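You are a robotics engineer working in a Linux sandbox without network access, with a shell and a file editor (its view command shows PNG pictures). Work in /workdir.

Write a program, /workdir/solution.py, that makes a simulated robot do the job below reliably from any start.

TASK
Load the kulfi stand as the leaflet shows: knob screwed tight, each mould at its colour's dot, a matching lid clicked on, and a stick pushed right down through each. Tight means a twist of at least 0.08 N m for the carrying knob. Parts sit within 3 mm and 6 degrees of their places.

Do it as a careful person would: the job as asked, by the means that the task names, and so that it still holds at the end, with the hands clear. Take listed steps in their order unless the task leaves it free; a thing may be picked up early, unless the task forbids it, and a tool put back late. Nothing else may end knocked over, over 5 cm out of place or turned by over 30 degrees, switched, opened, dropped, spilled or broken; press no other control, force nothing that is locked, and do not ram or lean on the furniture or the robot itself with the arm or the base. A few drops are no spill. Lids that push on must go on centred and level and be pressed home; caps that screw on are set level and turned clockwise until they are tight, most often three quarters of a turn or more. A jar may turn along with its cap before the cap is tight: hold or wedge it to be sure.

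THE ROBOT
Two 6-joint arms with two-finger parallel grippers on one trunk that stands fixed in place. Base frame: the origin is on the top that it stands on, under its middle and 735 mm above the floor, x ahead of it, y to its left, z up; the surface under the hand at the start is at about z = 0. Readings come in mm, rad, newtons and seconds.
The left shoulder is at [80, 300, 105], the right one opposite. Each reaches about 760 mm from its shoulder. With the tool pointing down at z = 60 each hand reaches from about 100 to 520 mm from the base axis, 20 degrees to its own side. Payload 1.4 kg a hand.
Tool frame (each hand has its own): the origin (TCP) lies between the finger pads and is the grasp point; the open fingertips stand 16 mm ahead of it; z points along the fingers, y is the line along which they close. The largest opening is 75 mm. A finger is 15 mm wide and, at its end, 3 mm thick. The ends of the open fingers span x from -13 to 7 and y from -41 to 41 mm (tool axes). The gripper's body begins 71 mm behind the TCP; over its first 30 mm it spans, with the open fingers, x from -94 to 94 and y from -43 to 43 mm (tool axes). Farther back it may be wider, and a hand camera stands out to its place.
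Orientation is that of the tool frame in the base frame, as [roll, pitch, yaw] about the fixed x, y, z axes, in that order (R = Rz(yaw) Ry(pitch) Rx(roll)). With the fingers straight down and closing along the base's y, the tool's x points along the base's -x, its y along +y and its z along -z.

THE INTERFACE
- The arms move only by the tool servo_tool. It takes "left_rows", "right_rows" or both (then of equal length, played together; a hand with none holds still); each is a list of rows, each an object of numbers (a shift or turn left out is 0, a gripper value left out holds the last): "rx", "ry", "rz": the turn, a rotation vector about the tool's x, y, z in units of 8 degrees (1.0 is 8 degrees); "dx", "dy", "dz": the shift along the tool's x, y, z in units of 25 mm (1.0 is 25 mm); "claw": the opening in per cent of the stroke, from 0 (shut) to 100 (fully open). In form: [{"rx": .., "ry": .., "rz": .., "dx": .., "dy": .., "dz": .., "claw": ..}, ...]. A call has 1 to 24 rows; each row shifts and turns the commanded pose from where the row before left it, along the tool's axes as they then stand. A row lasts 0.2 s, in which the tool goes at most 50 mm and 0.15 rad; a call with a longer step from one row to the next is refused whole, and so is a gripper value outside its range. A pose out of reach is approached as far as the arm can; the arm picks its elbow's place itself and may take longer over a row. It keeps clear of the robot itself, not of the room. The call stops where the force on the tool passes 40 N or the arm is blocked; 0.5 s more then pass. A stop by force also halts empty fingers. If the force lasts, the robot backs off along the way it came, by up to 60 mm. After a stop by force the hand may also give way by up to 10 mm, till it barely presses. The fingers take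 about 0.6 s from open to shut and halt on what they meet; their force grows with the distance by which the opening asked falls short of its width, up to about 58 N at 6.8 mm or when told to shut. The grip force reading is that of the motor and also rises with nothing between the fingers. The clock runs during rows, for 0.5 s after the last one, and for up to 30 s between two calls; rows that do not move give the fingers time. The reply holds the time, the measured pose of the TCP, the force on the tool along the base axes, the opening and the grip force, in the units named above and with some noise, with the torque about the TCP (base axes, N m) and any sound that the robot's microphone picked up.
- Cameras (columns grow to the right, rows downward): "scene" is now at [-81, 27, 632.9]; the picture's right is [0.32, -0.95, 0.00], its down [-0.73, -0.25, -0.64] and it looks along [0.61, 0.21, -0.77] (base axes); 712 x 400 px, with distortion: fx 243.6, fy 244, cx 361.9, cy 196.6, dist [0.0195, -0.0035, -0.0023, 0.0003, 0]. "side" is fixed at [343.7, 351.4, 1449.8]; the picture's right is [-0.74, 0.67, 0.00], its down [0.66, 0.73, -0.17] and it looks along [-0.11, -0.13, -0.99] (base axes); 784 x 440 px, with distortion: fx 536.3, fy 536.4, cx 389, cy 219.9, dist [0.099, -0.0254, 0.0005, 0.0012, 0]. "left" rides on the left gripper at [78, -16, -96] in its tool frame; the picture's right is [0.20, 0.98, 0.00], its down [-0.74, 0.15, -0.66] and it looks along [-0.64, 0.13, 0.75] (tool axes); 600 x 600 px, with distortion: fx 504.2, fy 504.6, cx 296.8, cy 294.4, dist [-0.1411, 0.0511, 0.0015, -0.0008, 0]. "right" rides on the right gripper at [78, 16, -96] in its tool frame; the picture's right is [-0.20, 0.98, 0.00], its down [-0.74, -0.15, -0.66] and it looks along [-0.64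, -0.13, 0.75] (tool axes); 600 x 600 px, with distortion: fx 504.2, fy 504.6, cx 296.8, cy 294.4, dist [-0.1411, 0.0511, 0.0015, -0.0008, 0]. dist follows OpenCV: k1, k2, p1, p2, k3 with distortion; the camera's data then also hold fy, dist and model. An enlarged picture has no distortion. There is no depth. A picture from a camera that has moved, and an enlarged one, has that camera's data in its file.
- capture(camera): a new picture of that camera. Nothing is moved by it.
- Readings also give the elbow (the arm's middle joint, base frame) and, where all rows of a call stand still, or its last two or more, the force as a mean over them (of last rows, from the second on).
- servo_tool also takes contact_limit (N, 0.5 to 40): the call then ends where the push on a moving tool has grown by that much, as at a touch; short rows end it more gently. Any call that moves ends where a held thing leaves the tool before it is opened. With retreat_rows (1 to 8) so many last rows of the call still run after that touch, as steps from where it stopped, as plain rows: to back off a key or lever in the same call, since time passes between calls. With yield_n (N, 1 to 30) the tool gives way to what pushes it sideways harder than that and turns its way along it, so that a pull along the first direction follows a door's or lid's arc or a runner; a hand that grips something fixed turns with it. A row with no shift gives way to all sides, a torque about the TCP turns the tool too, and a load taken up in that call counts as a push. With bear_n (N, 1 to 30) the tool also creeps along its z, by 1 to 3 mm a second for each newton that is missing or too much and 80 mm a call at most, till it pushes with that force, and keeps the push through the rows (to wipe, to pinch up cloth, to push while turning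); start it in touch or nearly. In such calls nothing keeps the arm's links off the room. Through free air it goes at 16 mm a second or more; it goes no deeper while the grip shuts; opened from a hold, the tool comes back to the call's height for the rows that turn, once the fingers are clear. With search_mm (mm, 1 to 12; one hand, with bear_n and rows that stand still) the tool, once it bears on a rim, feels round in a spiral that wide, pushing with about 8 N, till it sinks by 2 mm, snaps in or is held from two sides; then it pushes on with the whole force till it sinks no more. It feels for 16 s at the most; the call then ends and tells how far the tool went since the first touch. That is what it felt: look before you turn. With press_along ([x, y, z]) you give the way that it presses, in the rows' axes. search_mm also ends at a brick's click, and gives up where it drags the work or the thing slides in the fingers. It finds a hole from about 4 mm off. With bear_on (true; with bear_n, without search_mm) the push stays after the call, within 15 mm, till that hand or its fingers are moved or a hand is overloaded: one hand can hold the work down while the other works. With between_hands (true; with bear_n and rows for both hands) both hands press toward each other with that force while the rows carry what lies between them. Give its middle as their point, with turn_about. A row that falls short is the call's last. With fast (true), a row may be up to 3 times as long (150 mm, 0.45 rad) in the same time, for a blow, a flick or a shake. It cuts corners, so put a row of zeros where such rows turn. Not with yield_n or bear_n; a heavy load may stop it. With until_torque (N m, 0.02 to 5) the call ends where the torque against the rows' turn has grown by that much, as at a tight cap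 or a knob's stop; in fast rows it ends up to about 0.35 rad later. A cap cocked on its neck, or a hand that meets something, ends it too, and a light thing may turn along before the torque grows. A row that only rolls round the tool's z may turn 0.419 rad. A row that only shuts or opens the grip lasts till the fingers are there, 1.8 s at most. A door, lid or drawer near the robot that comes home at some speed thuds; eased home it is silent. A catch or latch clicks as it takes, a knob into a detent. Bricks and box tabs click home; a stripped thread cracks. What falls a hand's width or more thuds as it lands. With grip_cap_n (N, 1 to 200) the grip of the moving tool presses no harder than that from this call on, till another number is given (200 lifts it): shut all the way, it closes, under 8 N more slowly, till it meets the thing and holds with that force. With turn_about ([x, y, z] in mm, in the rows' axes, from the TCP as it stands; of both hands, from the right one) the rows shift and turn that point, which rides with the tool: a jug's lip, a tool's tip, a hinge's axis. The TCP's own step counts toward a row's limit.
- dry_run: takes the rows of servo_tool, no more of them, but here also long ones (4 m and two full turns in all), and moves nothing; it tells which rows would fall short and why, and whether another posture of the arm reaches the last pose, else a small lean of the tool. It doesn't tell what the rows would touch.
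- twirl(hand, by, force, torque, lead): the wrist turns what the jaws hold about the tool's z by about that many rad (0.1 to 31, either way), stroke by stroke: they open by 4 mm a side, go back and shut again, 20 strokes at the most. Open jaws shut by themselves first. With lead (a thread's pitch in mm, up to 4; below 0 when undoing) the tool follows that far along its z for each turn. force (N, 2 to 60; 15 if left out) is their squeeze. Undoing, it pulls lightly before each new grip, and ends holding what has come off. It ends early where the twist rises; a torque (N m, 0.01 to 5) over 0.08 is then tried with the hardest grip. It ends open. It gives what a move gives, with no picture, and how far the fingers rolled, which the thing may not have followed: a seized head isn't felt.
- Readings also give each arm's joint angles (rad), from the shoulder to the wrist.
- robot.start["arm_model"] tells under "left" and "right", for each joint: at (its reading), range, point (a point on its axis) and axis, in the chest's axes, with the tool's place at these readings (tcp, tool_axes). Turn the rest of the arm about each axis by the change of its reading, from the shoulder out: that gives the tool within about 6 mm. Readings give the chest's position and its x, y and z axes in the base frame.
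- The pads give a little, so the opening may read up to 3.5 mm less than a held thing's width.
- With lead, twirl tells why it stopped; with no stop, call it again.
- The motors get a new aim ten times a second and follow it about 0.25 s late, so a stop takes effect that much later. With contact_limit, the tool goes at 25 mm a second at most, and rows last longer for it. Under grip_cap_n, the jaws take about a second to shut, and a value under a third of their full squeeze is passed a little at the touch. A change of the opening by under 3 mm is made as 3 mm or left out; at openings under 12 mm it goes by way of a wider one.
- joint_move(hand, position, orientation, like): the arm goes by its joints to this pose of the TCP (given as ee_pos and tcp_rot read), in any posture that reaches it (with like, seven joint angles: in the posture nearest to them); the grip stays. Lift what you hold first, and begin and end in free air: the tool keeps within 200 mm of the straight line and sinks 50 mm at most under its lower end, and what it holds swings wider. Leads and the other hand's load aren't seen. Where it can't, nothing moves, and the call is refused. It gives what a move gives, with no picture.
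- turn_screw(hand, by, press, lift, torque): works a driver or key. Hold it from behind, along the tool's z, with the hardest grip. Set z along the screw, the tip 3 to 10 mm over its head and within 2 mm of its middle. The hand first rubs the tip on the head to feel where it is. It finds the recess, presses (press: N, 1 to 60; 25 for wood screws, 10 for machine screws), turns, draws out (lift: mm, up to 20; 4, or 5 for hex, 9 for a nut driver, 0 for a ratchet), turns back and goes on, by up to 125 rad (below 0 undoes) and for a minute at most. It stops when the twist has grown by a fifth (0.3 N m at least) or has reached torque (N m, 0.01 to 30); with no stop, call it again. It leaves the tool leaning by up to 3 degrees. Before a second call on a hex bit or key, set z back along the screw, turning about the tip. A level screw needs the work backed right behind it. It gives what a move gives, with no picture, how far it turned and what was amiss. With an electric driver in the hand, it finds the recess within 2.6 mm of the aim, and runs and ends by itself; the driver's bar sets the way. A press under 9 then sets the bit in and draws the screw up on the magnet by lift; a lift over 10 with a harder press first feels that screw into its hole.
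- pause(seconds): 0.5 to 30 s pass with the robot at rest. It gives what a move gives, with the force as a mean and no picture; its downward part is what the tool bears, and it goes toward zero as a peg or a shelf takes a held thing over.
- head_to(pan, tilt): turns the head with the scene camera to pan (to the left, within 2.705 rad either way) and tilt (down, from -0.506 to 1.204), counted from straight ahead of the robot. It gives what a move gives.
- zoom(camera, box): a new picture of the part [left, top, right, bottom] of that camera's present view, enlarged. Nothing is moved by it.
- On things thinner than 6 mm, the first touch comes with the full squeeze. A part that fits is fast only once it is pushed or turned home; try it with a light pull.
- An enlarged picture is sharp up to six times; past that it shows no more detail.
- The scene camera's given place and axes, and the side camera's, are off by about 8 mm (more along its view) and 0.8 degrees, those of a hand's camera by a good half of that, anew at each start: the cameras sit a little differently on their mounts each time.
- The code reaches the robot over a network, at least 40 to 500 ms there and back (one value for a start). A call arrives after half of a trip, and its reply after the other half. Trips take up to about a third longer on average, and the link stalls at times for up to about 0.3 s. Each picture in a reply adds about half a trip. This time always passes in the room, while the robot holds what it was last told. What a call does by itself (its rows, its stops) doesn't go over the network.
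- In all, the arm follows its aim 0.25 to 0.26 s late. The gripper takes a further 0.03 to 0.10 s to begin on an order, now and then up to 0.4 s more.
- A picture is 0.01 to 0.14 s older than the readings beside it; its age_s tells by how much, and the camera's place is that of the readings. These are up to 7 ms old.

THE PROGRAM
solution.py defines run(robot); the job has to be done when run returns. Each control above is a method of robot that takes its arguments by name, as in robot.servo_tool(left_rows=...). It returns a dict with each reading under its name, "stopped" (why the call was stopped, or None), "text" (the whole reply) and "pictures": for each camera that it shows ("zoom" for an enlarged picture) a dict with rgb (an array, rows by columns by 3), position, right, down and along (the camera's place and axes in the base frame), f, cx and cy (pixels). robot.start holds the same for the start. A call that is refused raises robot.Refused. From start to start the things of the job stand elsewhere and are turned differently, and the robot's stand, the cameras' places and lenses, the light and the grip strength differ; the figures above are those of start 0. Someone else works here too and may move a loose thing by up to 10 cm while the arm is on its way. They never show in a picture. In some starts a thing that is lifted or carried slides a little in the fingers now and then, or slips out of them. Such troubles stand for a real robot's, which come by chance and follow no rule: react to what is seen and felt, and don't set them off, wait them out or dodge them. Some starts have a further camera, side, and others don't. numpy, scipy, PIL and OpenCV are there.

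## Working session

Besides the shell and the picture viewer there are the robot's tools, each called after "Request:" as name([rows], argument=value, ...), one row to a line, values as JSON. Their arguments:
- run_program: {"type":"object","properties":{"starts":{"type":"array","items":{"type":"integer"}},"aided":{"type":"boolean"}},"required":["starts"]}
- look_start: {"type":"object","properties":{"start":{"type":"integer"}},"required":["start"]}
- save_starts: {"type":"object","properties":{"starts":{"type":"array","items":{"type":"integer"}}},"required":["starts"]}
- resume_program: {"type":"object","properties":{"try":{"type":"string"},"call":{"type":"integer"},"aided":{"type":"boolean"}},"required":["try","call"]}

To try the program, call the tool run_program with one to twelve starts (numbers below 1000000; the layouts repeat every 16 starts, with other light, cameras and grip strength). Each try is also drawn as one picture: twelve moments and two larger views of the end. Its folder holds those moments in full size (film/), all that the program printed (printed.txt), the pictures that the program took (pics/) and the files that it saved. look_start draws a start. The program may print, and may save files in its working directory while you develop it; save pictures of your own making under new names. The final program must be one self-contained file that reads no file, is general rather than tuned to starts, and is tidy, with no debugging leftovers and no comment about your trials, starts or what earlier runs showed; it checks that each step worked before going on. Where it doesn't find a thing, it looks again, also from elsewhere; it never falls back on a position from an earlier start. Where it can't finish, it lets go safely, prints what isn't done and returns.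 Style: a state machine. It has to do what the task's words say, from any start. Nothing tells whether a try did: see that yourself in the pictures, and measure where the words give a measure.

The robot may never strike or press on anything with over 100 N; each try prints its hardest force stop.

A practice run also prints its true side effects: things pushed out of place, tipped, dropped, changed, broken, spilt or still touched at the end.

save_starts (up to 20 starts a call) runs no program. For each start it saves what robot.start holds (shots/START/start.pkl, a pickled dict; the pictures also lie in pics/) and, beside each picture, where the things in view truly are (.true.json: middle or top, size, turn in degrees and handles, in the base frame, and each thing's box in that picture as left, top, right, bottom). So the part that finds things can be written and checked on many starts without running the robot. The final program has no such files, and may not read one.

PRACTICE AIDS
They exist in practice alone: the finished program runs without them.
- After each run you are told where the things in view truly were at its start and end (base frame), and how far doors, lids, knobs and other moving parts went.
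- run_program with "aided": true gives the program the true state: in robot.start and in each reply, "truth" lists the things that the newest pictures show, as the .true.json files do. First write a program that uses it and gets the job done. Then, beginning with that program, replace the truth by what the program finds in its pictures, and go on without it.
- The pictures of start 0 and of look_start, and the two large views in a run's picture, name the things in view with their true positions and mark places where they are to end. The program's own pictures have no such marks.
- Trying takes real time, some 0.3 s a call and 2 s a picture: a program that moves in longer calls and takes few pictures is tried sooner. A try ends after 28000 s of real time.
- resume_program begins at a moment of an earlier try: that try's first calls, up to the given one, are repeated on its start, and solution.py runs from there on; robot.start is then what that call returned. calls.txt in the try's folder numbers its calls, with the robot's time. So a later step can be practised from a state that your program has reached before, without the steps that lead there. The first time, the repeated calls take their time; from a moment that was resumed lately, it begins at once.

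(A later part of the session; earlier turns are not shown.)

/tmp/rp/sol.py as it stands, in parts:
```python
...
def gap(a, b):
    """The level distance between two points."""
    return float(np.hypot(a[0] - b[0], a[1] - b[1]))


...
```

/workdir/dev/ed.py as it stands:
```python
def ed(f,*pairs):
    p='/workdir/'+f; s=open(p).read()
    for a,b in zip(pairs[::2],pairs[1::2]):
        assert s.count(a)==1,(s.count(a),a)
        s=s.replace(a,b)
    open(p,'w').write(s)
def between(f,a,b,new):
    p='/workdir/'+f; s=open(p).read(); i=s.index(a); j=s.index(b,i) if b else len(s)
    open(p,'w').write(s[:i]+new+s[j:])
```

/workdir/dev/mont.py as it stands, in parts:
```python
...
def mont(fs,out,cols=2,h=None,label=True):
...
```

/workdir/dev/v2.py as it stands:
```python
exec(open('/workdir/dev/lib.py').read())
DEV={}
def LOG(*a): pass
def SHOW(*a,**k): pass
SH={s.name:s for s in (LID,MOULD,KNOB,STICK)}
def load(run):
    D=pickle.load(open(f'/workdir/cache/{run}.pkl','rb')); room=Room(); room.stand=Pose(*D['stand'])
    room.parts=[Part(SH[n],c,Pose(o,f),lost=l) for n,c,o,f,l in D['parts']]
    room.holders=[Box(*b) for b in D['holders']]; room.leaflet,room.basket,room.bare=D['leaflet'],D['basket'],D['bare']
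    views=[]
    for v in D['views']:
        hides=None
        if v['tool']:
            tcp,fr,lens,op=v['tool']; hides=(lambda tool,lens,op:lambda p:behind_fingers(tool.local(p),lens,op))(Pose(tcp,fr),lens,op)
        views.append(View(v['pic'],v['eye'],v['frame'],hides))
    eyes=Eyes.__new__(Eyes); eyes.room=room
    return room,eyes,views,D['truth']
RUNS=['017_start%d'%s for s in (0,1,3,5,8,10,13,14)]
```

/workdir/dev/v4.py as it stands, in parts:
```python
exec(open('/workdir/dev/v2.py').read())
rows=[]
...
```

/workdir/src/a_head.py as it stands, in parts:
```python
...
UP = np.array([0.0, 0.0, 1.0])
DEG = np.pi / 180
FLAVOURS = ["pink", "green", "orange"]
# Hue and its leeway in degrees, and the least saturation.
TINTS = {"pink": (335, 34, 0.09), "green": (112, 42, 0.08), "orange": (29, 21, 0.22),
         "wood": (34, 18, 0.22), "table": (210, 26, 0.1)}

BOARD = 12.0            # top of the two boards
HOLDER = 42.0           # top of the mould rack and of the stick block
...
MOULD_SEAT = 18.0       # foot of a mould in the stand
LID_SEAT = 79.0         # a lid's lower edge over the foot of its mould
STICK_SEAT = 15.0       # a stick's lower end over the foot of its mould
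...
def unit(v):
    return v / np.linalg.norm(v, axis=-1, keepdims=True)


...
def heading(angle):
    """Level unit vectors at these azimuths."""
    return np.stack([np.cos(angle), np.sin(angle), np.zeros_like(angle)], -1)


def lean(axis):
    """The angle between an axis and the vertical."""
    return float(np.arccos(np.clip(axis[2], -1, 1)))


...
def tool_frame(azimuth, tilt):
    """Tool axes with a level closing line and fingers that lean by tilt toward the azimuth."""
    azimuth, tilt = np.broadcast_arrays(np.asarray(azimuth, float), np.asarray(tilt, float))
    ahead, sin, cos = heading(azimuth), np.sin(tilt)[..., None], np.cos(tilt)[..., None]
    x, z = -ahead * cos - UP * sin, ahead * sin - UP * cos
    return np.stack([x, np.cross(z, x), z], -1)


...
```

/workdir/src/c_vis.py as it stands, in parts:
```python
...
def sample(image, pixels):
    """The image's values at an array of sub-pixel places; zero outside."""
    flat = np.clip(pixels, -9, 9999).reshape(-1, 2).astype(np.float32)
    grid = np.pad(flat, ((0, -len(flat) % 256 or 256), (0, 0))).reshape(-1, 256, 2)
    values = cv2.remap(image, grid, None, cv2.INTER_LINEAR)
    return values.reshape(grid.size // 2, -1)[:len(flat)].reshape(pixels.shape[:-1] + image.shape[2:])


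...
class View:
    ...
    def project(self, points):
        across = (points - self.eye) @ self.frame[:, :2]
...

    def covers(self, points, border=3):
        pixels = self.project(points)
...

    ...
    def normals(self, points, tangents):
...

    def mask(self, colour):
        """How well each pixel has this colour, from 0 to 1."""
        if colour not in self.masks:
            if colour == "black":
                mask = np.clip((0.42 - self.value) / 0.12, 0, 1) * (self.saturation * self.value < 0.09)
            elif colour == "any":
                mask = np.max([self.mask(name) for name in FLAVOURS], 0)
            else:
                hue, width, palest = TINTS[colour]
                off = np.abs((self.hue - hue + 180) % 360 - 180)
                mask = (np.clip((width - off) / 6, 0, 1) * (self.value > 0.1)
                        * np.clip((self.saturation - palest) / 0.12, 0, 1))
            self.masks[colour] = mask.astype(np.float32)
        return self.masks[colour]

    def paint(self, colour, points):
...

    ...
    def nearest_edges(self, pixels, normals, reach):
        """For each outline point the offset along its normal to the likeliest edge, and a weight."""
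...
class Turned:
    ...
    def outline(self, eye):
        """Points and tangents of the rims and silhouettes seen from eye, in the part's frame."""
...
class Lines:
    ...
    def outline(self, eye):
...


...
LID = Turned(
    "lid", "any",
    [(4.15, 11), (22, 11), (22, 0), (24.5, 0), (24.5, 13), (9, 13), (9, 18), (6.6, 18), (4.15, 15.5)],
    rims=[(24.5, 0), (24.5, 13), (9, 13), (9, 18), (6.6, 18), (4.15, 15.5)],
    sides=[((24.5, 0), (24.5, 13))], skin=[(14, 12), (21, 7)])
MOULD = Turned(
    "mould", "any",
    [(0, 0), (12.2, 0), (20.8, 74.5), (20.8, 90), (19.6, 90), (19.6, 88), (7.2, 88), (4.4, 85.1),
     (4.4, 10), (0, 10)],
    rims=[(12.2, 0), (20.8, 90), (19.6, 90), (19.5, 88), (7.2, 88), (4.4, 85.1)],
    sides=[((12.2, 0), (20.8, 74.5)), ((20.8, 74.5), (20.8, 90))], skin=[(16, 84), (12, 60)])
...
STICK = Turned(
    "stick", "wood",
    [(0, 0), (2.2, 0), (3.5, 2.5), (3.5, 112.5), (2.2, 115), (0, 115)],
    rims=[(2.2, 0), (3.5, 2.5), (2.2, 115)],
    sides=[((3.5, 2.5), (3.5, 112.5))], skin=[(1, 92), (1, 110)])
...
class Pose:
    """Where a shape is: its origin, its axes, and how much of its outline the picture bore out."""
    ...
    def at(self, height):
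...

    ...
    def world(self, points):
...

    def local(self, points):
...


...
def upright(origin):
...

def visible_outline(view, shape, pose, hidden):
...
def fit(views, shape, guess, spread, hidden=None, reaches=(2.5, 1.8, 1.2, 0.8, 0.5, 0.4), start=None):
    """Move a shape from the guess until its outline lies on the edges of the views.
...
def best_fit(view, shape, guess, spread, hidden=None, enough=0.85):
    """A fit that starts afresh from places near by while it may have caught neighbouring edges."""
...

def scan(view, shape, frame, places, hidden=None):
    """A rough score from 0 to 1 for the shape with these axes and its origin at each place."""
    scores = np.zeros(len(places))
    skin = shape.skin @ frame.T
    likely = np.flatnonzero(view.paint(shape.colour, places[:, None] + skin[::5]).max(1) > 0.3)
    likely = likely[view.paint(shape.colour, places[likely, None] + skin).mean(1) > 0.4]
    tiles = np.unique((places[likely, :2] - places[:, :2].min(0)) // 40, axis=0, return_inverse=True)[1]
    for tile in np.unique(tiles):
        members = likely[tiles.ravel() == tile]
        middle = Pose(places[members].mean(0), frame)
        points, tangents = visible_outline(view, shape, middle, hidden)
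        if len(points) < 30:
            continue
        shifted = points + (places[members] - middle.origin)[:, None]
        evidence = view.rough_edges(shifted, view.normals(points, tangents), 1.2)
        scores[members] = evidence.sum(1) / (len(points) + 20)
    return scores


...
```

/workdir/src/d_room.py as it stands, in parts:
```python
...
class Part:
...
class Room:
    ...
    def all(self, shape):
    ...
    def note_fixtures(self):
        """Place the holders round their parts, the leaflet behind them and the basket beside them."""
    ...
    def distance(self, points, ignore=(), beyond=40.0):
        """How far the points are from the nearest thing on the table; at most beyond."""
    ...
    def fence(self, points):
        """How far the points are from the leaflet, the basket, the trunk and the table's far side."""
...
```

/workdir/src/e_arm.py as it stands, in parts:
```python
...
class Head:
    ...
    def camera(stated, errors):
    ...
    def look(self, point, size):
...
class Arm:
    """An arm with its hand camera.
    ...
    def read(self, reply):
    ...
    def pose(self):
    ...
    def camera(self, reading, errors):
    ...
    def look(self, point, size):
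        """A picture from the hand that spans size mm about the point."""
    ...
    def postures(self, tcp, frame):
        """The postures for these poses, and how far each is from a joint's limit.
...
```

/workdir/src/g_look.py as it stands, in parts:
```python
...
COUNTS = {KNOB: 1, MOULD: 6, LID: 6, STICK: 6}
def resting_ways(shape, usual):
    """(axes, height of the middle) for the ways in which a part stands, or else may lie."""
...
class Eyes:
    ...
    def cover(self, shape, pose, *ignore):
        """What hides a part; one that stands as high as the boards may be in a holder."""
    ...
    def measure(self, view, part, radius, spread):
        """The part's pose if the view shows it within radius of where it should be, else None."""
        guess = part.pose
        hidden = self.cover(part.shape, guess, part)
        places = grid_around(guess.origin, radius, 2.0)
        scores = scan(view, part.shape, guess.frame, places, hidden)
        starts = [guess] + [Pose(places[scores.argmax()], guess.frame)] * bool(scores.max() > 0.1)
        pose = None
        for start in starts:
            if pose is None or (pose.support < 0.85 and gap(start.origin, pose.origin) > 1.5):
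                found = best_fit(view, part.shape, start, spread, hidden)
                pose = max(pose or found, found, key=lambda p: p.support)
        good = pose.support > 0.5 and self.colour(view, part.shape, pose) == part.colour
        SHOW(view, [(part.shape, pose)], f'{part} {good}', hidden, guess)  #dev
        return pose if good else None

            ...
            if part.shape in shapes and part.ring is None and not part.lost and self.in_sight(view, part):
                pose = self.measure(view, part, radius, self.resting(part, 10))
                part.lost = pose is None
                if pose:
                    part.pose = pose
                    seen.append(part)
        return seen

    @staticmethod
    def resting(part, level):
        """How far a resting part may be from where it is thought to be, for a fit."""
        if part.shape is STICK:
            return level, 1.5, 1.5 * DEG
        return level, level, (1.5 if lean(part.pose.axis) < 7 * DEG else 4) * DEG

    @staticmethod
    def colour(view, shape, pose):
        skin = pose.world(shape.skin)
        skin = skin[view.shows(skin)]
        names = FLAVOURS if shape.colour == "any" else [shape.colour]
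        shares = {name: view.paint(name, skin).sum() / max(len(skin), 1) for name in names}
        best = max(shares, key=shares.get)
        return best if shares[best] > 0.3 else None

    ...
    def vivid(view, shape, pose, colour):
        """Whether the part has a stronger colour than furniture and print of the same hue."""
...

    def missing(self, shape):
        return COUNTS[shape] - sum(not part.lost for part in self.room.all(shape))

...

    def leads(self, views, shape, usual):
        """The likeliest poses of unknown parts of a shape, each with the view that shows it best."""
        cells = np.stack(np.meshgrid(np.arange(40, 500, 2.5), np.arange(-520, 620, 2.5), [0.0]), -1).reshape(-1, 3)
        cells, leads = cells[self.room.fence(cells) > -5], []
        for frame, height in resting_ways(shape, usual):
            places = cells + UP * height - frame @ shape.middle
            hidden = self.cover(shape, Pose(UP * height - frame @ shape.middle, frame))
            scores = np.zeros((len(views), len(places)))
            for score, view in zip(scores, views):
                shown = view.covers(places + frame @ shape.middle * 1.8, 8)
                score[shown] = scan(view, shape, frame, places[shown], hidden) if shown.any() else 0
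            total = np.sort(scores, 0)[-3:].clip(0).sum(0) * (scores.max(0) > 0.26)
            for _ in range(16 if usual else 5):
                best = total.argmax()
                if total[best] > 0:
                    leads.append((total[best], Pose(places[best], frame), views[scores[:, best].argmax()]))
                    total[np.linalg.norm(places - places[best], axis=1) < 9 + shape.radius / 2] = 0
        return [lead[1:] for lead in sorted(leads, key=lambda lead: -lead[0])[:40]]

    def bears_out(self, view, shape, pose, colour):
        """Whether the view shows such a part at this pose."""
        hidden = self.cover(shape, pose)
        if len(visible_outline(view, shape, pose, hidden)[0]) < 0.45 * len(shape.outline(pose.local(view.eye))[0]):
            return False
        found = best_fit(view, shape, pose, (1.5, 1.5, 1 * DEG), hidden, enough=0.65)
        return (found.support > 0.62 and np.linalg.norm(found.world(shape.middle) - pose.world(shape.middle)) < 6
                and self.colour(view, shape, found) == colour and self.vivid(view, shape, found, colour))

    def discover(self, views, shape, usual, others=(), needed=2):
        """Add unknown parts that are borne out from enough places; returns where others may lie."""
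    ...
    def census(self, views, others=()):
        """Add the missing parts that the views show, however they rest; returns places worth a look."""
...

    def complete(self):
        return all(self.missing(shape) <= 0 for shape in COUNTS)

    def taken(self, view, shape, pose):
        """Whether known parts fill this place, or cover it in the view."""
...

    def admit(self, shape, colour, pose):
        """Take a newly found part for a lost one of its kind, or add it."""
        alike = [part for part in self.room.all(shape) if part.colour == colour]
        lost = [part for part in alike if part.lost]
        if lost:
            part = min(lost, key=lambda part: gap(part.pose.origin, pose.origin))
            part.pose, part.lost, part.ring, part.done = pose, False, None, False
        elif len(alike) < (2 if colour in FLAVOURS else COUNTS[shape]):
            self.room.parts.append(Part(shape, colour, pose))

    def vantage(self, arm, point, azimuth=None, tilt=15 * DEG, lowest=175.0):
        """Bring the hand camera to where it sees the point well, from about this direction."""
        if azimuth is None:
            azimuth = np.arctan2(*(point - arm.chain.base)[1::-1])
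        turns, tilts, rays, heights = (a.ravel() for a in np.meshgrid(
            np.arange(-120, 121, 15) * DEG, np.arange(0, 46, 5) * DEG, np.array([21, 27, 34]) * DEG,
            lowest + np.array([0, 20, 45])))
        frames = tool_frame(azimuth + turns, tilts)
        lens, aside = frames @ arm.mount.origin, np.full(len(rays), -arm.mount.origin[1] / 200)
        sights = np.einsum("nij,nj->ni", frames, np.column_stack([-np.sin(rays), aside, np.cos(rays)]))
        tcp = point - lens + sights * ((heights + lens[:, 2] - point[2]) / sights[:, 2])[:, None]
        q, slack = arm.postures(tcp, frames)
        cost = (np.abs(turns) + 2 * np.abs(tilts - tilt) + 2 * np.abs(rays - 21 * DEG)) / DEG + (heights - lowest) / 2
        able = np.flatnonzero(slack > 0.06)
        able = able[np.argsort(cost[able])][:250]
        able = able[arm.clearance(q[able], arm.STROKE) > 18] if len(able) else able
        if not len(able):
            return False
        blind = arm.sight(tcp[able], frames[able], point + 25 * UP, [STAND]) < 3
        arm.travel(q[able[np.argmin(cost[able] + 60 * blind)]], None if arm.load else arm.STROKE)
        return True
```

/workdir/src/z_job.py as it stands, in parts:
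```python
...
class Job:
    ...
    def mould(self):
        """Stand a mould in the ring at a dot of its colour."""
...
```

```bash
cd /workdir && cat > /tmp/e.py <<'EOF'
exec(open('/workdir/dev/ed.py').read())
ed('src/a_head.py','''         "wood": (34, 18, 0.22), "table": (210, 26, 0.1)}
''','''         "wood": (34, 18, 0.22), "table": (210, 26, 0.1),
         "full pink": (338, 24, 0.38), "full green": (106, 28, 0.36), "full orange": (25, 14, 0.62)}
''','LID_SEAT = 79.0 ','LID_SEAT = 80.0 ')
ed('src/c_vis.py','''            elif colour == "any":
                mask = np.max([self.mask(name) for name in FLAVOURS], 0)
''','''            elif colour.endswith("any"):
                mask = np.max([self.mask(colour.replace("any", name)) for name in FLAVOURS], 0)
''','''def scan(view, shape, frame, places, hidden=None):
    """A rough score from 0 to 1 for the shape with these axes and its origin at each place."""
    scores = np.zeros(len(places))
    skin = shape.skin @ frame.T
    likely = np.flatnonzero(view.paint(shape.colour, places[:, None] + skin[::5]).max(1) > 0.3)
    likely = likely[view.paint(shape.colour, places[likely, None] + skin).mean(1) > 0.4]
''','''def scan(view, mask, shape, frame, places, hidden):
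    """A rough score from 0 to 1 for the shape with these axes and its origin at each place on the mask."""
    scores = np.zeros(len(places))
    skin = shape.skin @ frame.T
    likely = np.flatnonzero(sample(mask, view.project(places[:, None] + skin[::5])).max(1) > 0.3)
    likely = likely[sample(mask, view.project(places[likely, None] + skin)).mean(1) > 0.4]
''')
ed('src/g_look.py','scores = scan(view, part.shape, guess.frame, places, hidden)','scores = scan(view, view.mask(part.shape.colour), part.shape, guess.frame, places, hidden)')
between('src/g_look.py','    def leads(','    def bears_out(','''    def unexplained(self, view, shape):
        """The pixels that have the full colour of such a part, and that no known part accounts for."""
        mask = view.mask("full any" if shape.colour == "any" else shape.colour).copy()
        for part in self.room.parts:
            hull = part.pose.world(part.shape.hull)
            if not part.lost and part.shape.colour == shape.colour and view.covers(hull).any():
                corners = cv2.convexHull(view.project(hull).clip(-2000, 2000).astype(np.int32))
                cv2.fillConvexPoly(mask, corners, 0)
        return mask

    def leads(self, views, shape, usual):
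        """The likeliest poses of unknown parts of a shape, each with the view that shows it best."""
        cells = np.stack(np.meshgrid(np.arange(40, 500, 2.5), np.arange(-520, 620, 2.5), [0.0]), -1).reshape(-1, 3)
        cells, leads = cells[self.room.fence(cells) > -5], []
        masks = [self.unexplained(view, shape) for view in views]
        steep = [np.flatnonzero(view.covers(cells + 25 * UP, -60) & (unit(view.eye - cells)[:, 2] > 0.5)) for view in views]
        for frame, height in resting_ways(shape, usual):
            origin = UP * height - frame @ shape.middle
            places, hidden = cells + origin, self.cover(shape, Pose(origin, frame))
            scores = np.zeros((len(views), len(places)))
            for score, view, mask, shown in zip(scores, views, masks, steep):
                if len(shown):
                    score[shown] = scan(view, mask, shape, frame, places[shown], hidden)
            total = np.sort(scores, 0)[-3:].clip(0).sum(0) * (scores.max(0) > 0.26)
            for _ in range(16 if usual else 5):
                best = total.argmax()
                if total[best] > 0:
                    leads.append((total[best], Pose(places[best], frame), views[scores[:, best].argmax()]))
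                    total[np.linalg.norm(places - places[best], axis=1) < 9 + shape.radius / 2] = 0
        return [lead[1:] for lead in sorted(leads, key=lambda lead: -lead[0])[:40]]

''')
EOF
python3 /tmp/e.py
cat > dev/v5.py <<'EOF'
exec(open('/workdir/dev/v2.py').read())
verbose=os.environ.get('V')
def SHOW(view,items,text,hidden=None,guess=None):
    sh,po=items[0]
    if verbose: print('   see',text,'view',views.index(view),'sup %.2f'%po.support,po.world(sh.middle),'axis',po.axis)
for run in sys.argv[1:] or RUNS:
    room,eyes,views,T=load(run); n=len(room.parts); t0=time.process_time()
    hints=eyes.census(views)
    print(run,'cpu %.0f'%(time.process_time()-t0),'missing',{s.name:eyes.missing(s) for s in COUNTS if eyes.missing(s)},'hints',[h.round() for h in hints])
    for p in room.parts[n:]:
        c=p.pose.world(p.shape.middle); t=min(T,key=lambda t:np.linalg.norm(c-t['centre']))
        if p.shape is not STICK or lean(p.pose.axis)>0.05 or np.linalg.norm(c-t['centre'])>20: print('   ',p,c,'lean %.0f'%(lean(p.pose.axis)/DEG),'sup %.2f'%p.pose.support,(t['name'],c-t['centre'],t.get('tilt')) if np.linalg.norm(c-t['centre'])<30 else '')
EOF
(python3 dev/v5.py 017_start{0,1,3,5} > /tmp/o1 &  python3 dev/v5.py 017_start{8,10,13,14} > /tmp/o2; wait); cat /tmp/o1 /tmp/o2
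```

```text
017_start0 cpu 75 missing {'mould': 1, 'lid': 1, 'stick': 2} hints [array([ 353., -282.,   69.]), array([ 212., -283.,   69.]), array([128., 435.,  19.]), array([128., 435.,  19.]), array([183., 211.,  17.]), array([183., 211.,  17.]), array([184., 211.,  17.]), array([183., 210.,  18.]), array([183., 210.,  18.]), array([182., 209.,  20.])]
    pink mould [364.18 509.86  56.5 ] lean 1 sup 0.73 ('rose kulfi mould', array([ 1.18,  4.86, -0.5 ]), 0)
    orange mould [213.7  509.68  57.42] lean 1 sup 0.70 ('mango kulfi mould', array([0.7 , 4.68, 0.42]), 0)
017_start1 cpu 65 missing {'mould': 1, 'stick': 1} hints [array([ 343., -288.,   70.]), array([ 310., -304.,   10.])]
    pink mould [365.28 501.98  57.16] lean 2 sup 0.73 ('rose kulfi mould', array([ 2.28, -3.02,  0.16]), 0)
    green lid [298.22 198.92  18.29] lean 29 sup 0.77 ('mould lid', array([ 2.22, -1.08, -1.71]), 29)
017_start3 cpu 5 missing {} hints []
    green lid [291.87 147.12  17.35] lean 22 sup 0.76 ('mould lid', array([-5.13,  1.12, -0.65]), 23)
017_start5 cpu 66 missing {'stick': 1} hints [array([ 367., -390.,   70.]), array([ 427., -442.,   10.])]
    orange mould [179.31 450.31  57.84] lean 1 sup 0.57 ('mango kulfi mould', array([-2.69,  1.31,  0.84]), 0)
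    green lid [243.61 144.07  18.14] lean 27 sup 0.76 ('mould lid', array([-3.39,  0.07, -0.86]), 27)
017_start8 cpu 64 missing {'lid': 1, 'stick': 2} hints [array([ 368., -337.,   70.]), array([ 348., -288.,   70.]), array([162., 259.,  22.]), array([162., 259.,  22.]), array([162., 259.,  22.]), array([161., 257.,  23.]), array([162., 262.,  19.]), array([161., 258.,  22.]), array([ 430., -383.,   12.])]
    orange mould [206.19 495.51  57.78] lean 1 sup 0.69 ('mango kulfi mould', array([-2.81,  1.51,  0.78]), 0)
    green mould [281.72 494.67  57.99] lean 1 sup 0.74 ('pista kulfi mould', array([-2.28, -0.33,  0.99]), 0)
    pink lid [160.55 338.01  19.84] lean 25 sup 0.68 ('mould lid', array([-2.45,  0.01,  0.84]), 26)
017_start10 cpu 68 missing {'mould': 1, 'stick': 1} hints [array([ 208., -332.,   69.]), array([119., 478.,  20.]), array([119., 479.,  20.])]
017_start13 cpu 3 missing {} hints []
017_start14 cpu 53 missing {'stick': 2} hints [array([ 208., -333.,   70.]), array([ 273., -327.,   70.])]
```

```bash
cd /workdir && cat > dev/v6.py <<'EOF'
exec(open('/workdir/dev/v2.py').read())
for run in sys.argv[1:]:
    room,eyes,views,T=load(run); print(run)
    hints=eyes.discover(views,STICK,True)
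    cand=[p.pose for p in room.all(STICK)]; room.parts=[p for p in room.parts if p.shape is not STICK]
    cand+=[upright(h[1]-STICK.middle) for h in hints]
    for pose in cand:
        o=''
        for i,view in enumerate(views):
            hidden=eyes.cover(STICK,pose)
            fr=len(visible_outline(view,STICK,pose,hidden)[0])/len(STICK.outline(pose.local(view.eye))[0])
            if fr<0.2: continue
            f=best_fit(view,STICK,pose,(1.5,1.5,1*DEG),hidden,enough=.65)
            end=visible_outline(view,STICK,f,lambda points,eye:f.local(points)[:,2]<112.6); px=view.project(end[0])
            e=np.mean(view.nearest_edges(px,view.normals(*end),np.full(len(px),1.0))[1]) if len(px) else -1
            o+=' |%d v%.2f s%.2f e%.2f d%.0f'%(i,fr,f.support,e,np.linalg.norm(f.at(57)-pose.at(57)))
        print(pose.origin.round(),o)
EOF
python3 dev/v6.py 017_start0 017_start14 017_start8
```

```text
017_start0
[ 375. -334.   11.]  |9 v0.69 s0.82 e0.88 d2 |10 v0.68 s0.87 e0.45 d2 |11 v0.68 s1.00 e1.00 d0 |12 v0.68 s1.00 e1.00 d0
[ 303. -332.   11.]  |8 v0.69 s0.97 e1.00 d3 |9 v0.70 s0.95 e1.00 d2 |10 v0.69 s1.00 e1.00 d1 |11 v0.69 s0.95 e0.95 d1 |12 v0.69 s0.97 e0.97 d1
[ 233. -331.   13.]  |8 v0.71 s0.96 e1.00 d3 |9 v0.53 s0.88 e0.70 d2 |10 v0.72 s0.95 e0.69 d1 |11 v0.71 s0.92 e0.98 d0 |12 v0.71 s0.92 e0.92 d0
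[ 284. -283.   10.]  |8 v0.66 s1.00 e1.00 d3 |9 v0.69 s0.99 e1.00 d0 |10 v0.32 s0.89 e-1.00 d2 |11 v0.68 s0.95 e0.87 d1 |12 v0.68 s0.95 e0.91 d1
[ 353. -282.   12.]  |8 v0.69 s0.86 e0.34 d3 |10 v0.69 s0.83 e0.20 d1 |11 v0.69 s0.97 e1.00 d0 |12 v0.69 s0.97 e1.00 d0
[ 212. -283.   12.]  |8 v0.69 s0.91 e0.63 d3 |10 v0.70 s0.84 e0.31 d1 |11 v0.70 s0.93 e0.83 d0 |12 v0.70 s0.92 e0.82 d0
017_start14
[ 365. -383.   12.]  |9 v0.69 s0.93 e0.88 d0 |10 v0.69 s0.96 e0.94 d0 |11 v0.42 s0.89 e0.00 d0 |12 v0.69 s0.98 e0.94 d3 |13 v0.69 s0.98 e0.94 d3
[ 348. -332.   11.]  |9 v0.25 s0.93 e-1.00 d3 |10 v0.69 s0.92 e0.99 d2 |11 v0.69 s0.95 e0.75 d1 |12 v0.69 s0.98 e1.00 d0 |13 v0.69 s0.98 e1.00 d0
[ 299. -383.   10.]  |9 v0.67 s0.95 e0.85 d3 |10 v0.69 s0.96 e1.00 d2 |11 v0.68 s1.00 e1.00 d0 |12 v0.68 s0.98 e0.94 d1 |13 v0.60 s0.93 e0.82 d1
[ 229. -383.   10.]  |9 v0.68 s0.89 e0.80 d3 |10 v0.55 s0.90 e0.55 d3 |11 v0.71 s0.95 e0.73 d0 |12 v0.68 s0.94 e0.77 d1 |13 v0.24 s0.94 e-1.00 d0
[ 208. -333.   12.]  |9 v0.70 s0.86 e0.68 d3 |11 v0.71 s0.92 e0.97 d1 |12 v0.70 s0.89 e0.62 d0 |13 v0.70 s0.87 e0.50 d0
[ 273. -327.   12.]  |9 v0.69 s0.89 e0.96 d4 |10 v0.71 s0.39 e0.12 d1 |11 v0.69 s0.42 e0.22 d1 |12 v0.69 s0.73 e0.08 d0 |13 v0.69 s0.73 e0.20 d0
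017_start8
[ 300. -340.   11.]  |8 v0.69 s1.00 e1.00 d2 |9 v0.70 s0.96 e1.00 d0 |10 v0.69 s1.00 e1.00 d1 |11 v0.69 s1.00 e0.99 d1 |12 v0.69 s0.98 e0.96 d1
[ 226. -340.   13.]  |8 v0.71 s0.93 e1.00 d0 |9 v0.58 s0.94 e0.87 d0 |10 v0.71 s0.91 e0.68 d1 |11 v0.70 s0.93 e0.94 d2 |12 v0.70 s0.93 e0.94 d2
[ 275. -290.   12.]  |8 v0.58 s0.90 e0.67 d0 |9 v0.70 s0.96 e1.00 d0 |10 v0.62 s0.89 e0.78 d1 |11 v0.69 s0.92 e1.00 d3 |12 v0.69 s0.92 e0.99 d3
[ 206. -290.   12.]  |8 v0.72 s0.92 e0.77 d0 |10 v0.70 s0.90 e0.99 d1 |11 v0.69 s0.97 e1.00 d2 |12 v0.69 s0.97 e0.98 d2
[ 368. -337.   12.]  |9 v0.69 s0.74 e0.45 d1 |10 v0.68 s0.89 e0.38 d0 |11 v0.69 s0.99 e1.00 d0 |12 v0.69 s0.97 e0.98 d0
[ 348. -288.   12.]  |8 v0.68 s0.91 e0.40 d2 |9 v0.34 s0.84 e-1.00 d1 |10 v0.69 s0.88 e0.38 d0 |11 v0.68 s0.98 e1.00 d0 |12 v0.68 s0.98 e1.00 d0
```

```bash
cd /workdir && cat > /tmp/e.py <<'EOF'
exec(open('/workdir/dev/ed.py').read())
between('src/g_look.py','    @staticmethod\n    def vivid(','    def missing(','''    @staticmethod
    def shows_end(view, pose):
        """Whether a stick ends where it should; the edges of other wooden things run on."""
        points, tangents = visible_outline(view, STICK, pose, lambda points, eye: pose.local(points)[:, 2] < 112.6)
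        return len(points) > 5 and view.nearest_edges(
            view.project(points), view.normals(points, tangents), np.ones(len(points)))[1].mean() > 0.7

''')
ed('src/g_look.py','''    def unexplained(self, view, shape):
        """The pixels that have the full colour of such a part, and that no known part accounts for."""
        mask = view.mask("full any" if shape.colour == "any" else shape.colour).copy()
''','''    def unexplained(self, view, shape, usual):
        """The pixels that have the full colour of such a part, and that no known part accounts for."""
        mask = view.mask("full any" if shape.colour == "any" else shape.colour).copy()
        if shape is STICK and not usual:
            width = int(12 * view.focal / view.eye[2])
            mask = cv2.morphologyEx(mask * (view.value > 0.25), cv2.MORPH_TOPHAT, np.ones((width, width)))
''','self.unexplained(view, shape) for','self.unexplained(view, shape, usual) for')
between('src/g_look.py','    def bears_out(','    def complete(','''    def witness(self, view, part):
        """The part's pose as the view shows it, if enough of it is in view and near its place."""
        shape, pose = part.shape, part.pose
        shown = visible_outline(view, shape, pose, self.cover(shape, pose))[0]
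        if len(shown) < 0.45 * len(shape.outline(pose.local(view.eye))[0]):
            return None
        found = self.measure(view, part, 5, (2, 1.5, 1 * DEG))
        near = found and np.linalg.norm(found.world(shape.middle) - pose.world(shape.middle)) < 8
        return found if near and found.support > (0.75 if shape is STICK else 0.62) else None

    def discover(self, views, shape, usual, others=(), needed=2):
        """Add unknown parts that are borne out from enough places; returns where others may lie."""
        hints = []
        for guess, view in self.leads(views, shape, usual) if self.missing(shape) > 0 else ():
            if self.missing(shape) <= 0 or self.taken(view, shape, guess):
                continue
            hidden = self.cover(shape, guess)
            spread = (2, 1.5, 1.5 * DEG) if shape is STICK and usual else (8, 6, (2 if usual else 12) * DEG)
            pose = best_fit(view, shape, guess, spread, hidden)
            part = Part(shape, self.colour(view, shape, pose), pose)
            if pose.support < 0.55 or not part.colour or self.taken(view, shape, pose):
                continue
            witnesses = {other: found for other in (*views, *others) if (found := self.witness(other, part))}
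            if shape is STICK and not any(self.shows_end(*witness) for witness in witnesses.items()):
                continue
            count = len({tuple(np.round(other.eye / 20)) for other in witnesses})
            SHOW(view, [(shape, pose)], f'discover {part} {count}', hidden, guess)  #dev
            if count >= needed:
                part.pose = fit(witnesses, shape, pose, spread, hidden, (2.5, 1.8, 1.2, 0.8, 0.6))
                self.admit(part)
            elif count and all(gap(hint, pose.world(shape.middle)) > 25 for hint in hints):
                hints.append(pose.world(shape.middle))
        return hints

    def census(self, views, others=()):
        """Add the missing parts that the views show, however they rest; returns places worth a look."""
        hints = [(shape, hint) for usual in (True, False) for shape in COUNTS
                 for hint in self.discover(views, shape, usual, others)]
        return [place for shape, place in hints if self.missing(shape) > 0]

''')
between('src/g_look.py','    def admit(','    def vantage(','''    def admit(self, found):
        """Take a newly found part for a lost one of its kind, or add it."""
        alike = [part for part in self.room.all(found.shape) if part.colour == found.colour]
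        lost = [part for part in alike if part.lost]
        if lost:
            part = min(lost, key=lambda part: gap(part.pose.origin, found.pose.origin))
            part.pose, part.ring, part.lost, part.done = found.pose, found.ring, False, False
        elif len(alike) < (2 if found.colour in FLAVOURS else COUNTS[found.shape]):
            self.room.parts.append(found)

''')
ed('dev/v5.py',"if verbose: print","if verbose and 'discover' in text: print")
EOF
python3 /tmp/e.py
(python3 dev/v5.py 017_start{0,1,3,5} > /tmp/o1 &  python3 dev/v5.py 017_start{8,10,13,14} > /tmp/o2; wait); cat /tmp/o1 /tmp/o2
```

```text
017_start0 cpu 16 missing {'mould': 1, 'lid': 1} hints [array([128., 435.,  19.]), array([183., 211.,  17.])]
    pink mould [364.18 509.85  56.51] lean 1 sup 0.74 ('rose kulfi mould', array([ 1.18,  4.85, -0.49]), 0)
    orange mould [213.7  509.68  57.42] lean 1 sup 0.70 ('mango kulfi mould', array([0.7 , 4.68, 0.42]), 0)
017_start1 cpu 16 missing {'mould': 1} hints []
    pink mould [365.29 501.99  57.15] lean 2 sup 0.73 ('rose kulfi mould', array([ 2.29, -3.01,  0.15]), 0)
    stick [ 274.67 -289.18   69.93] lean 3 sup 0.40 ('bamboo stick', array([-3.33, -4.18, -0.07]), 0)
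    green lid [298.29 198.93  18.17] lean 29 sup 0.77 ('mould lid', array([ 2.29, -1.07, -1.83]), 29)
017_start3 cpu 7 missing {} hints []
    green lid [291.88 147.11  17.33] lean 22 sup 0.75 ('mould lid', array([-5.12,  1.11, -0.67]), 23)
017_start5 cpu 7 missing {} hints []
    orange mould [179.33 450.28  57.85] lean 1 sup 0.56 ('mango kulfi mould', array([-2.67,  1.28,  0.85]), 0)
    green lid [243.61 144.07  18.14] lean 27 sup 0.76 ('mould lid', array([-3.39,  0.07, -0.86]), 27)
017_start8 cpu 9 missing {'lid': 1} hints [array([162., 259.,  22.])]
    orange mould [206.16 494.99  58.03] lean 1 sup 0.71 ('mango kulfi mould', array([-2.84,  0.99,  1.03]), 0)
    green mould [281.71 494.71  57.97] lean 1 sup 0.75 ('pista kulfi mould', array([-2.29, -0.29,  0.97]), 0)
    pink lid [160.55 338.01  19.84] lean 25 sup 0.68 ('mould lid', array([-2.45,  0.01,  0.84]), 26)
017_start10 cpu 12 missing {'mould': 1} hints [array([119., 478.,  20.]), array([ 502., -325.,   26.]), array([ 504., -420.,   27.])]
017_start13 cpu 4 missing {} hints []
017_start14 cpu 3 missing {} hints []
```

```bash
cd /workdir && cat > dev/v3.py <<'EOF'
exec(open('/workdir/dev/v2.py').read())
room,eyes,views,T=load(sys.argv[1]); sel=list(map(int,sys.argv[2:])) or range(len(views))
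mont([views[i].rgb[...,::-1] for i in sel],'/tmp/a.png',3,330)
for t in T:
    if t.get('tilt'): print(t['name'],t['centre'],t.get('tilt'))
EOF
python3 dev/v3.py 017_start1 1 2 3 4 5 13
```

```text
mango kulfi mould [123.0, 486.0, 16.0] 83
mould lid [296.0, 200.0, 20.0] 29
```

View /tmp/a.png

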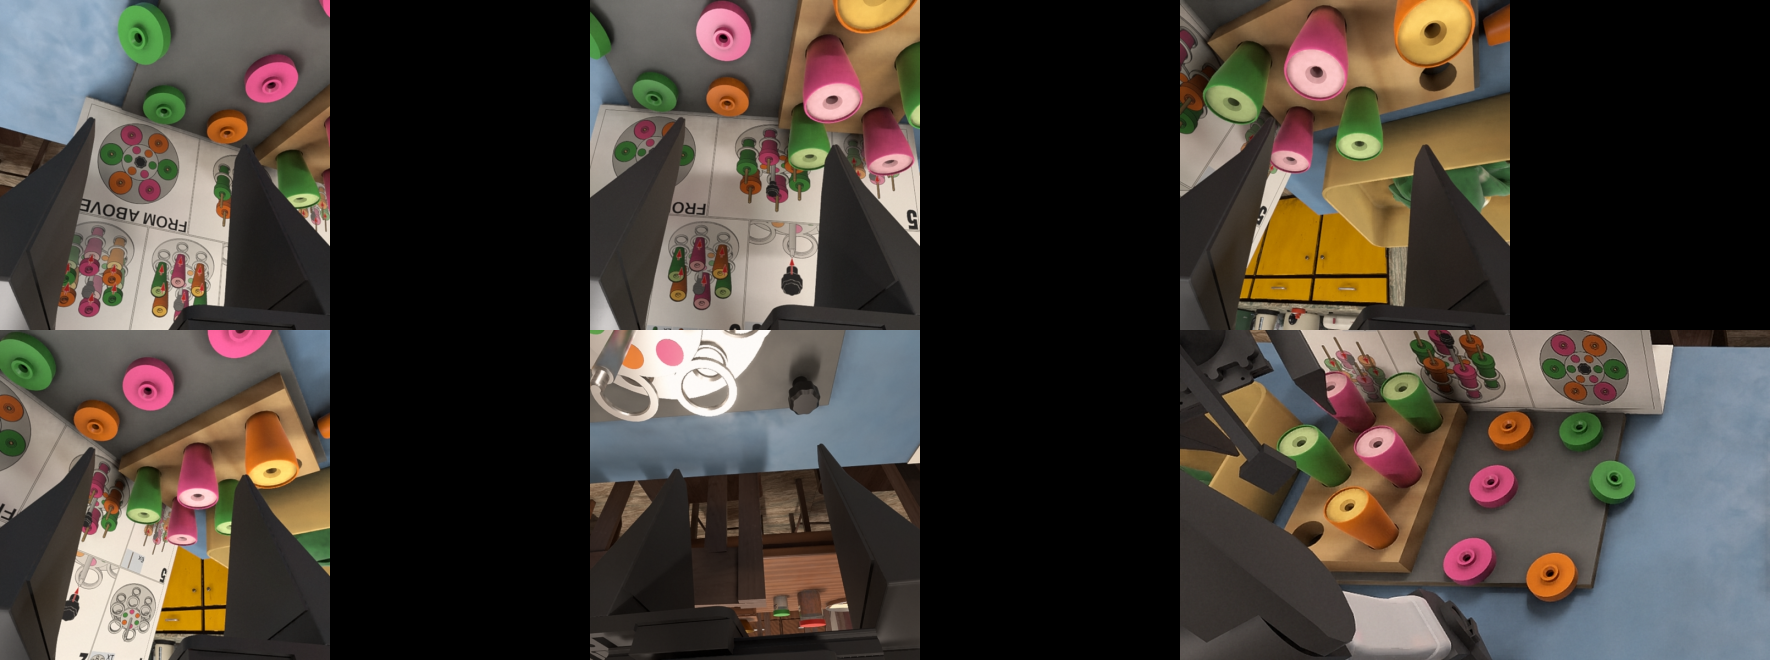

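```bash
cd /workdir && cat > /tmp/e.py <<'EOF'
exec(open('/workdir/dev/ed.py').read())
ed('src/a_head.py','''# Hue and its leeway in degrees, and the least saturation.
TINTS = {"pink": (335, 34, 0.09), "green": (112, 42, 0.08), "orange": (29, 21, 0.22),
         "wood": (34, 18, 0.22), "table": (210, 26, 0.1),
         "full pink": (338, 24, 0.38), "full green": (106, 28, 0.36), "full orange": (25, 14, 0.62)}
''','''# Hue and its leeway in degrees, the least saturation and the least brightness.
TINTS = {"pink": (335, 34, 0.09, 0.1), "green": (112, 42, 0.08, 0.1), "orange": (29, 21, 0.22, 0.1),
         "full pink": (338, 24, 0.38, 0.25), "full green": (106, 28, 0.36, 0.15), "full orange": (25, 14, 0.62, 0.33),
         "wood": (34, 18, 0.22, 0.2), "table": (210, 26, 0.1, 0.1)}
''')
ed('src/c_vis.py','hue, width, palest = TINTS','hue, width, palest, darkest = TINTS','(self.value > 0.1)','(self.value > darkest)')
ed('src/g_look.py','mask * (view.value > 0.25), cv2','mask, cv2','''        return [place for shape, place in hints if self.missing(shape) > 0]
''','''        return [place for shape, place in hints if self.missing(shape) > 0] + self.glimpses(views)

    def glimpses(self, views):
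        """Places where the views show some of the colour of a missing lid or mould."""
        cells, room = self.room.cells() + 20 * UP, self.room
        if self.missing(LID) <= 0 and self.missing(MOULD) <= 0:
            return []
        seen = sum(cv2.erode(sample(self.unexplained(view, LID, True), view.project(cells)), np.ones((4, 4)))
                   * (unit(view.eye - cells)[..., 2] > 0.5) for view in views)
        seen *= (room.fence(cells) > 15) & (room.distance(cells, room.holders) > 12)
        count, _, stats, centres = cv2.connectedComponentsWithStats((seen > 0.5).astype(np.uint8))
        largest = sorted(range(1, count), key=lambda i: -stats[i, cv2.CC_STAT_AREA])[:3]
        return [cells[int(centres[i, 1]), int(centres[i, 0])] for i in largest]
''')
EOF
python3 /tmp/e.py
(python3 dev/v5.py 017_start{0,1} > /tmp/o1 &  python3 dev/v5.py 017_start{8,10} > /tmp/o2; wait); cat /tmp/o1 /tmp/o2 | grep cpu
cat >> dev/v2.py <<'EOF'
def arms(run,room):
    f=open(f'/workdir/runs/{run}/rec.pkl','rb'); st=pickle.load(f)[2]
    class R: pass
    rb=R(); rb.start=st; A=[Arm(rb,h,room) for h in('left','right')]; A[0].other,A[1].other=A[1],A[0]
    for a in A:
        side=np.sign(a.chain.base[1]); a.reading=a.postures(a.chain.base+heading(side*35*DEG)*210+UP*205,tool_frame(side*35*DEG,20*DEG))[0]
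    return A
EOF
cat > dev/v7.py <<'EOF'
exec(open('/workdir/dev/v2.py').read())
room,eyes,views,T=load('017_start1'); eyes.census(views); room.note_fixtures(); A=arms('017_start1',room)
print(A[0].chain.base,A[1].chain.base,room.leaflet,room.basket)
for y in range(560,-521,-60):
    o=''
    for x in range(40,500,40):
        arm=A[0] if y>60 else A[1]; got=[]; arm.travel=lambda q,op=None: got.append(q)
        p=np.array([x,y,25.]); ah=np.arctan2(*(p-arm.chain.base)[1::-1])
        for side in(-45,0,45): eyes.vantage(arm,p,ah+side*DEG)
        o+=' %d'%len({tuple(np.round(arm.camera(q,arm.errors)[0]/20)) for q in got})
    print('%4d'%y,o)
EOF
python3 dev/v7.py
```

```text
017_start0 cpu 18 missing {'mould': 1, 'lid': 1} hints [array([128., 435.,  19.]), array([183., 211.,  17.]), array([122., 438.,  20.]), array([182., 210.,  20.])]
017_start1 cpu 20 missing {'mould': 1} hints [array([164., 490.,  20.])]
017_start8 cpu 10 missing {'lid': 1} hints [array([162., 259.,  22.]), array([164., 260.,  20.])]
017_start10 cpu 13 missing {'mould': 1} hints [array([119., 479.,  20.]), array([110., 482.,  20.])]
[ 59.9 299.9   0. ] [  59.9 -300.1    0. ] (404.3755701940143, 125.90957663727585) 575.2808610400691
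 560  3 3 3 3 3 3 3 3 3 3 3 3
 500  3 3 3 3 3 3 3 2 3 2 3 3
 440  0 0 0 0 3 2 3 2 3 3 3 3
 380  0 0 0 0 0 3 3 3 3 3 3 3
 320  0 0 0 0 0 2 3 3 3 3 3 3
 260  0 0 0 0 0 3 3 3 3 3 3 3
 200  0 0 0 0 0 3 3 3 3 3 3 3
 140  0 0 0 3 3 3 3 3 3 3 3 3
  80  3 3 3 3 3 3 3 3 3 3 3 3
  20  3 3 3 3 3 3 3 3 3 3 3 3
 -40  3 3 3 3 3 3 3 3 3 3 3 3
-100  3 3 3 3 3 3 3 3 3 3 3 3
-160  0 0 0 0 3 3 3 3 3 3 3 3
-220  0 0 0 0 0 3 3 3 3 3 3 3
-280  0 0 0 0 0 2 3 3 3 3 3 3
-340  0 0 0 0 0 2 3 3 3 3 3 3
-400  0 0 0 0 0 3 3 3 3 3 3 3
-460  0 0 0 3 3 3 3 3 3 3 3 3
-520  3 3 3 3 3 3 3 3 3 3 3 3
```

```bash
cd /workdir && cat > /tmp/e.py <<'EOF'
exec(open('/workdir/dev/ed.py').read())
ed('src/g_look.py','''    def vantage(self, arm, point, azimuth=None, tilt=15 * DEG, lowest=175.0):''','''    def vantage(self, arm, point, azimuth, tilt=15 * DEG, height=175.0):''',
'''        if azimuth is None:
            azimuth = np.arctan2(*(point - arm.chain.base)[1::-1])
''','',
'''np.arange(0, 46, 5) * DEG, np.array([21, 27, 34]) * DEG,
            lowest + np.array([0, 20, 45])))''','''np.arange(-10, 46, 5) * DEG, np.array([16, 21, 27, 34]) * DEG,
            height + np.array([-70, -35, 0, 20, 45])))''',
'(heights - lowest) / 2','np.abs(heights - height) / 2',
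'''        able = able[np.argsort(cost[able])][:250]
''','''        able = able[np.argsort(cost[able])][:600]
''')
EOF
python3 /tmp/e.py; time python3 dev/v7.py
```

```text
[ 59.9 299.9   0. ] [  59.9 -300.1    0. ] (404.3755701940143, 125.90957663727585) 575.2808610400691
 560  3 3 3 3 3 3 3 3 3 3 3 3
 500  3 3 3 3 3 3 3 2 3 2 3 3
 440  3 3 3 3 3 2 3 2 3 3 3 3
 380  1 1 1 3 3 3 3 3 3 3 3 3
 320  0 0 0 3 3 3 3 3 3 3 3 3
 260  0 0 0 3 3 3 3 3 3 3 3 3
 200  3 2 3 3 3 3 3 3 3 3 3 3
 140  3 3 3 3 3 3 3 3 3 3 3 3
  80  3 3 3 3 3 3 3 3 3 3 3 3
  20  3 3 3 3 3 3 3 3 3 3 3 3
 -40  3 3 3 3 3 3 3 3 3 3 3 3
-100  3 3 3 3 3 3 3 3 3 3 3 3
-160  3 3 3 3 3 3 3 3 3 3 3 3
-220  1 1 1 3 3 3 3 3 3 3 3 3
-280  0 0 0 2 3 3 3 3 3 3 3 3
-340  0 0 0 2 3 3 3 3 3 3 3 3
-400  2 2 3 3 3 3 3 3 3 3 3 3
-460  3 3 3 3 3 3 3 3 3 3 3 3
-520  3 3 3 3 3 3 3 3 3 3 3 3
real	1m1.920s
user	0m56.929s
sys	0m0.509s
```

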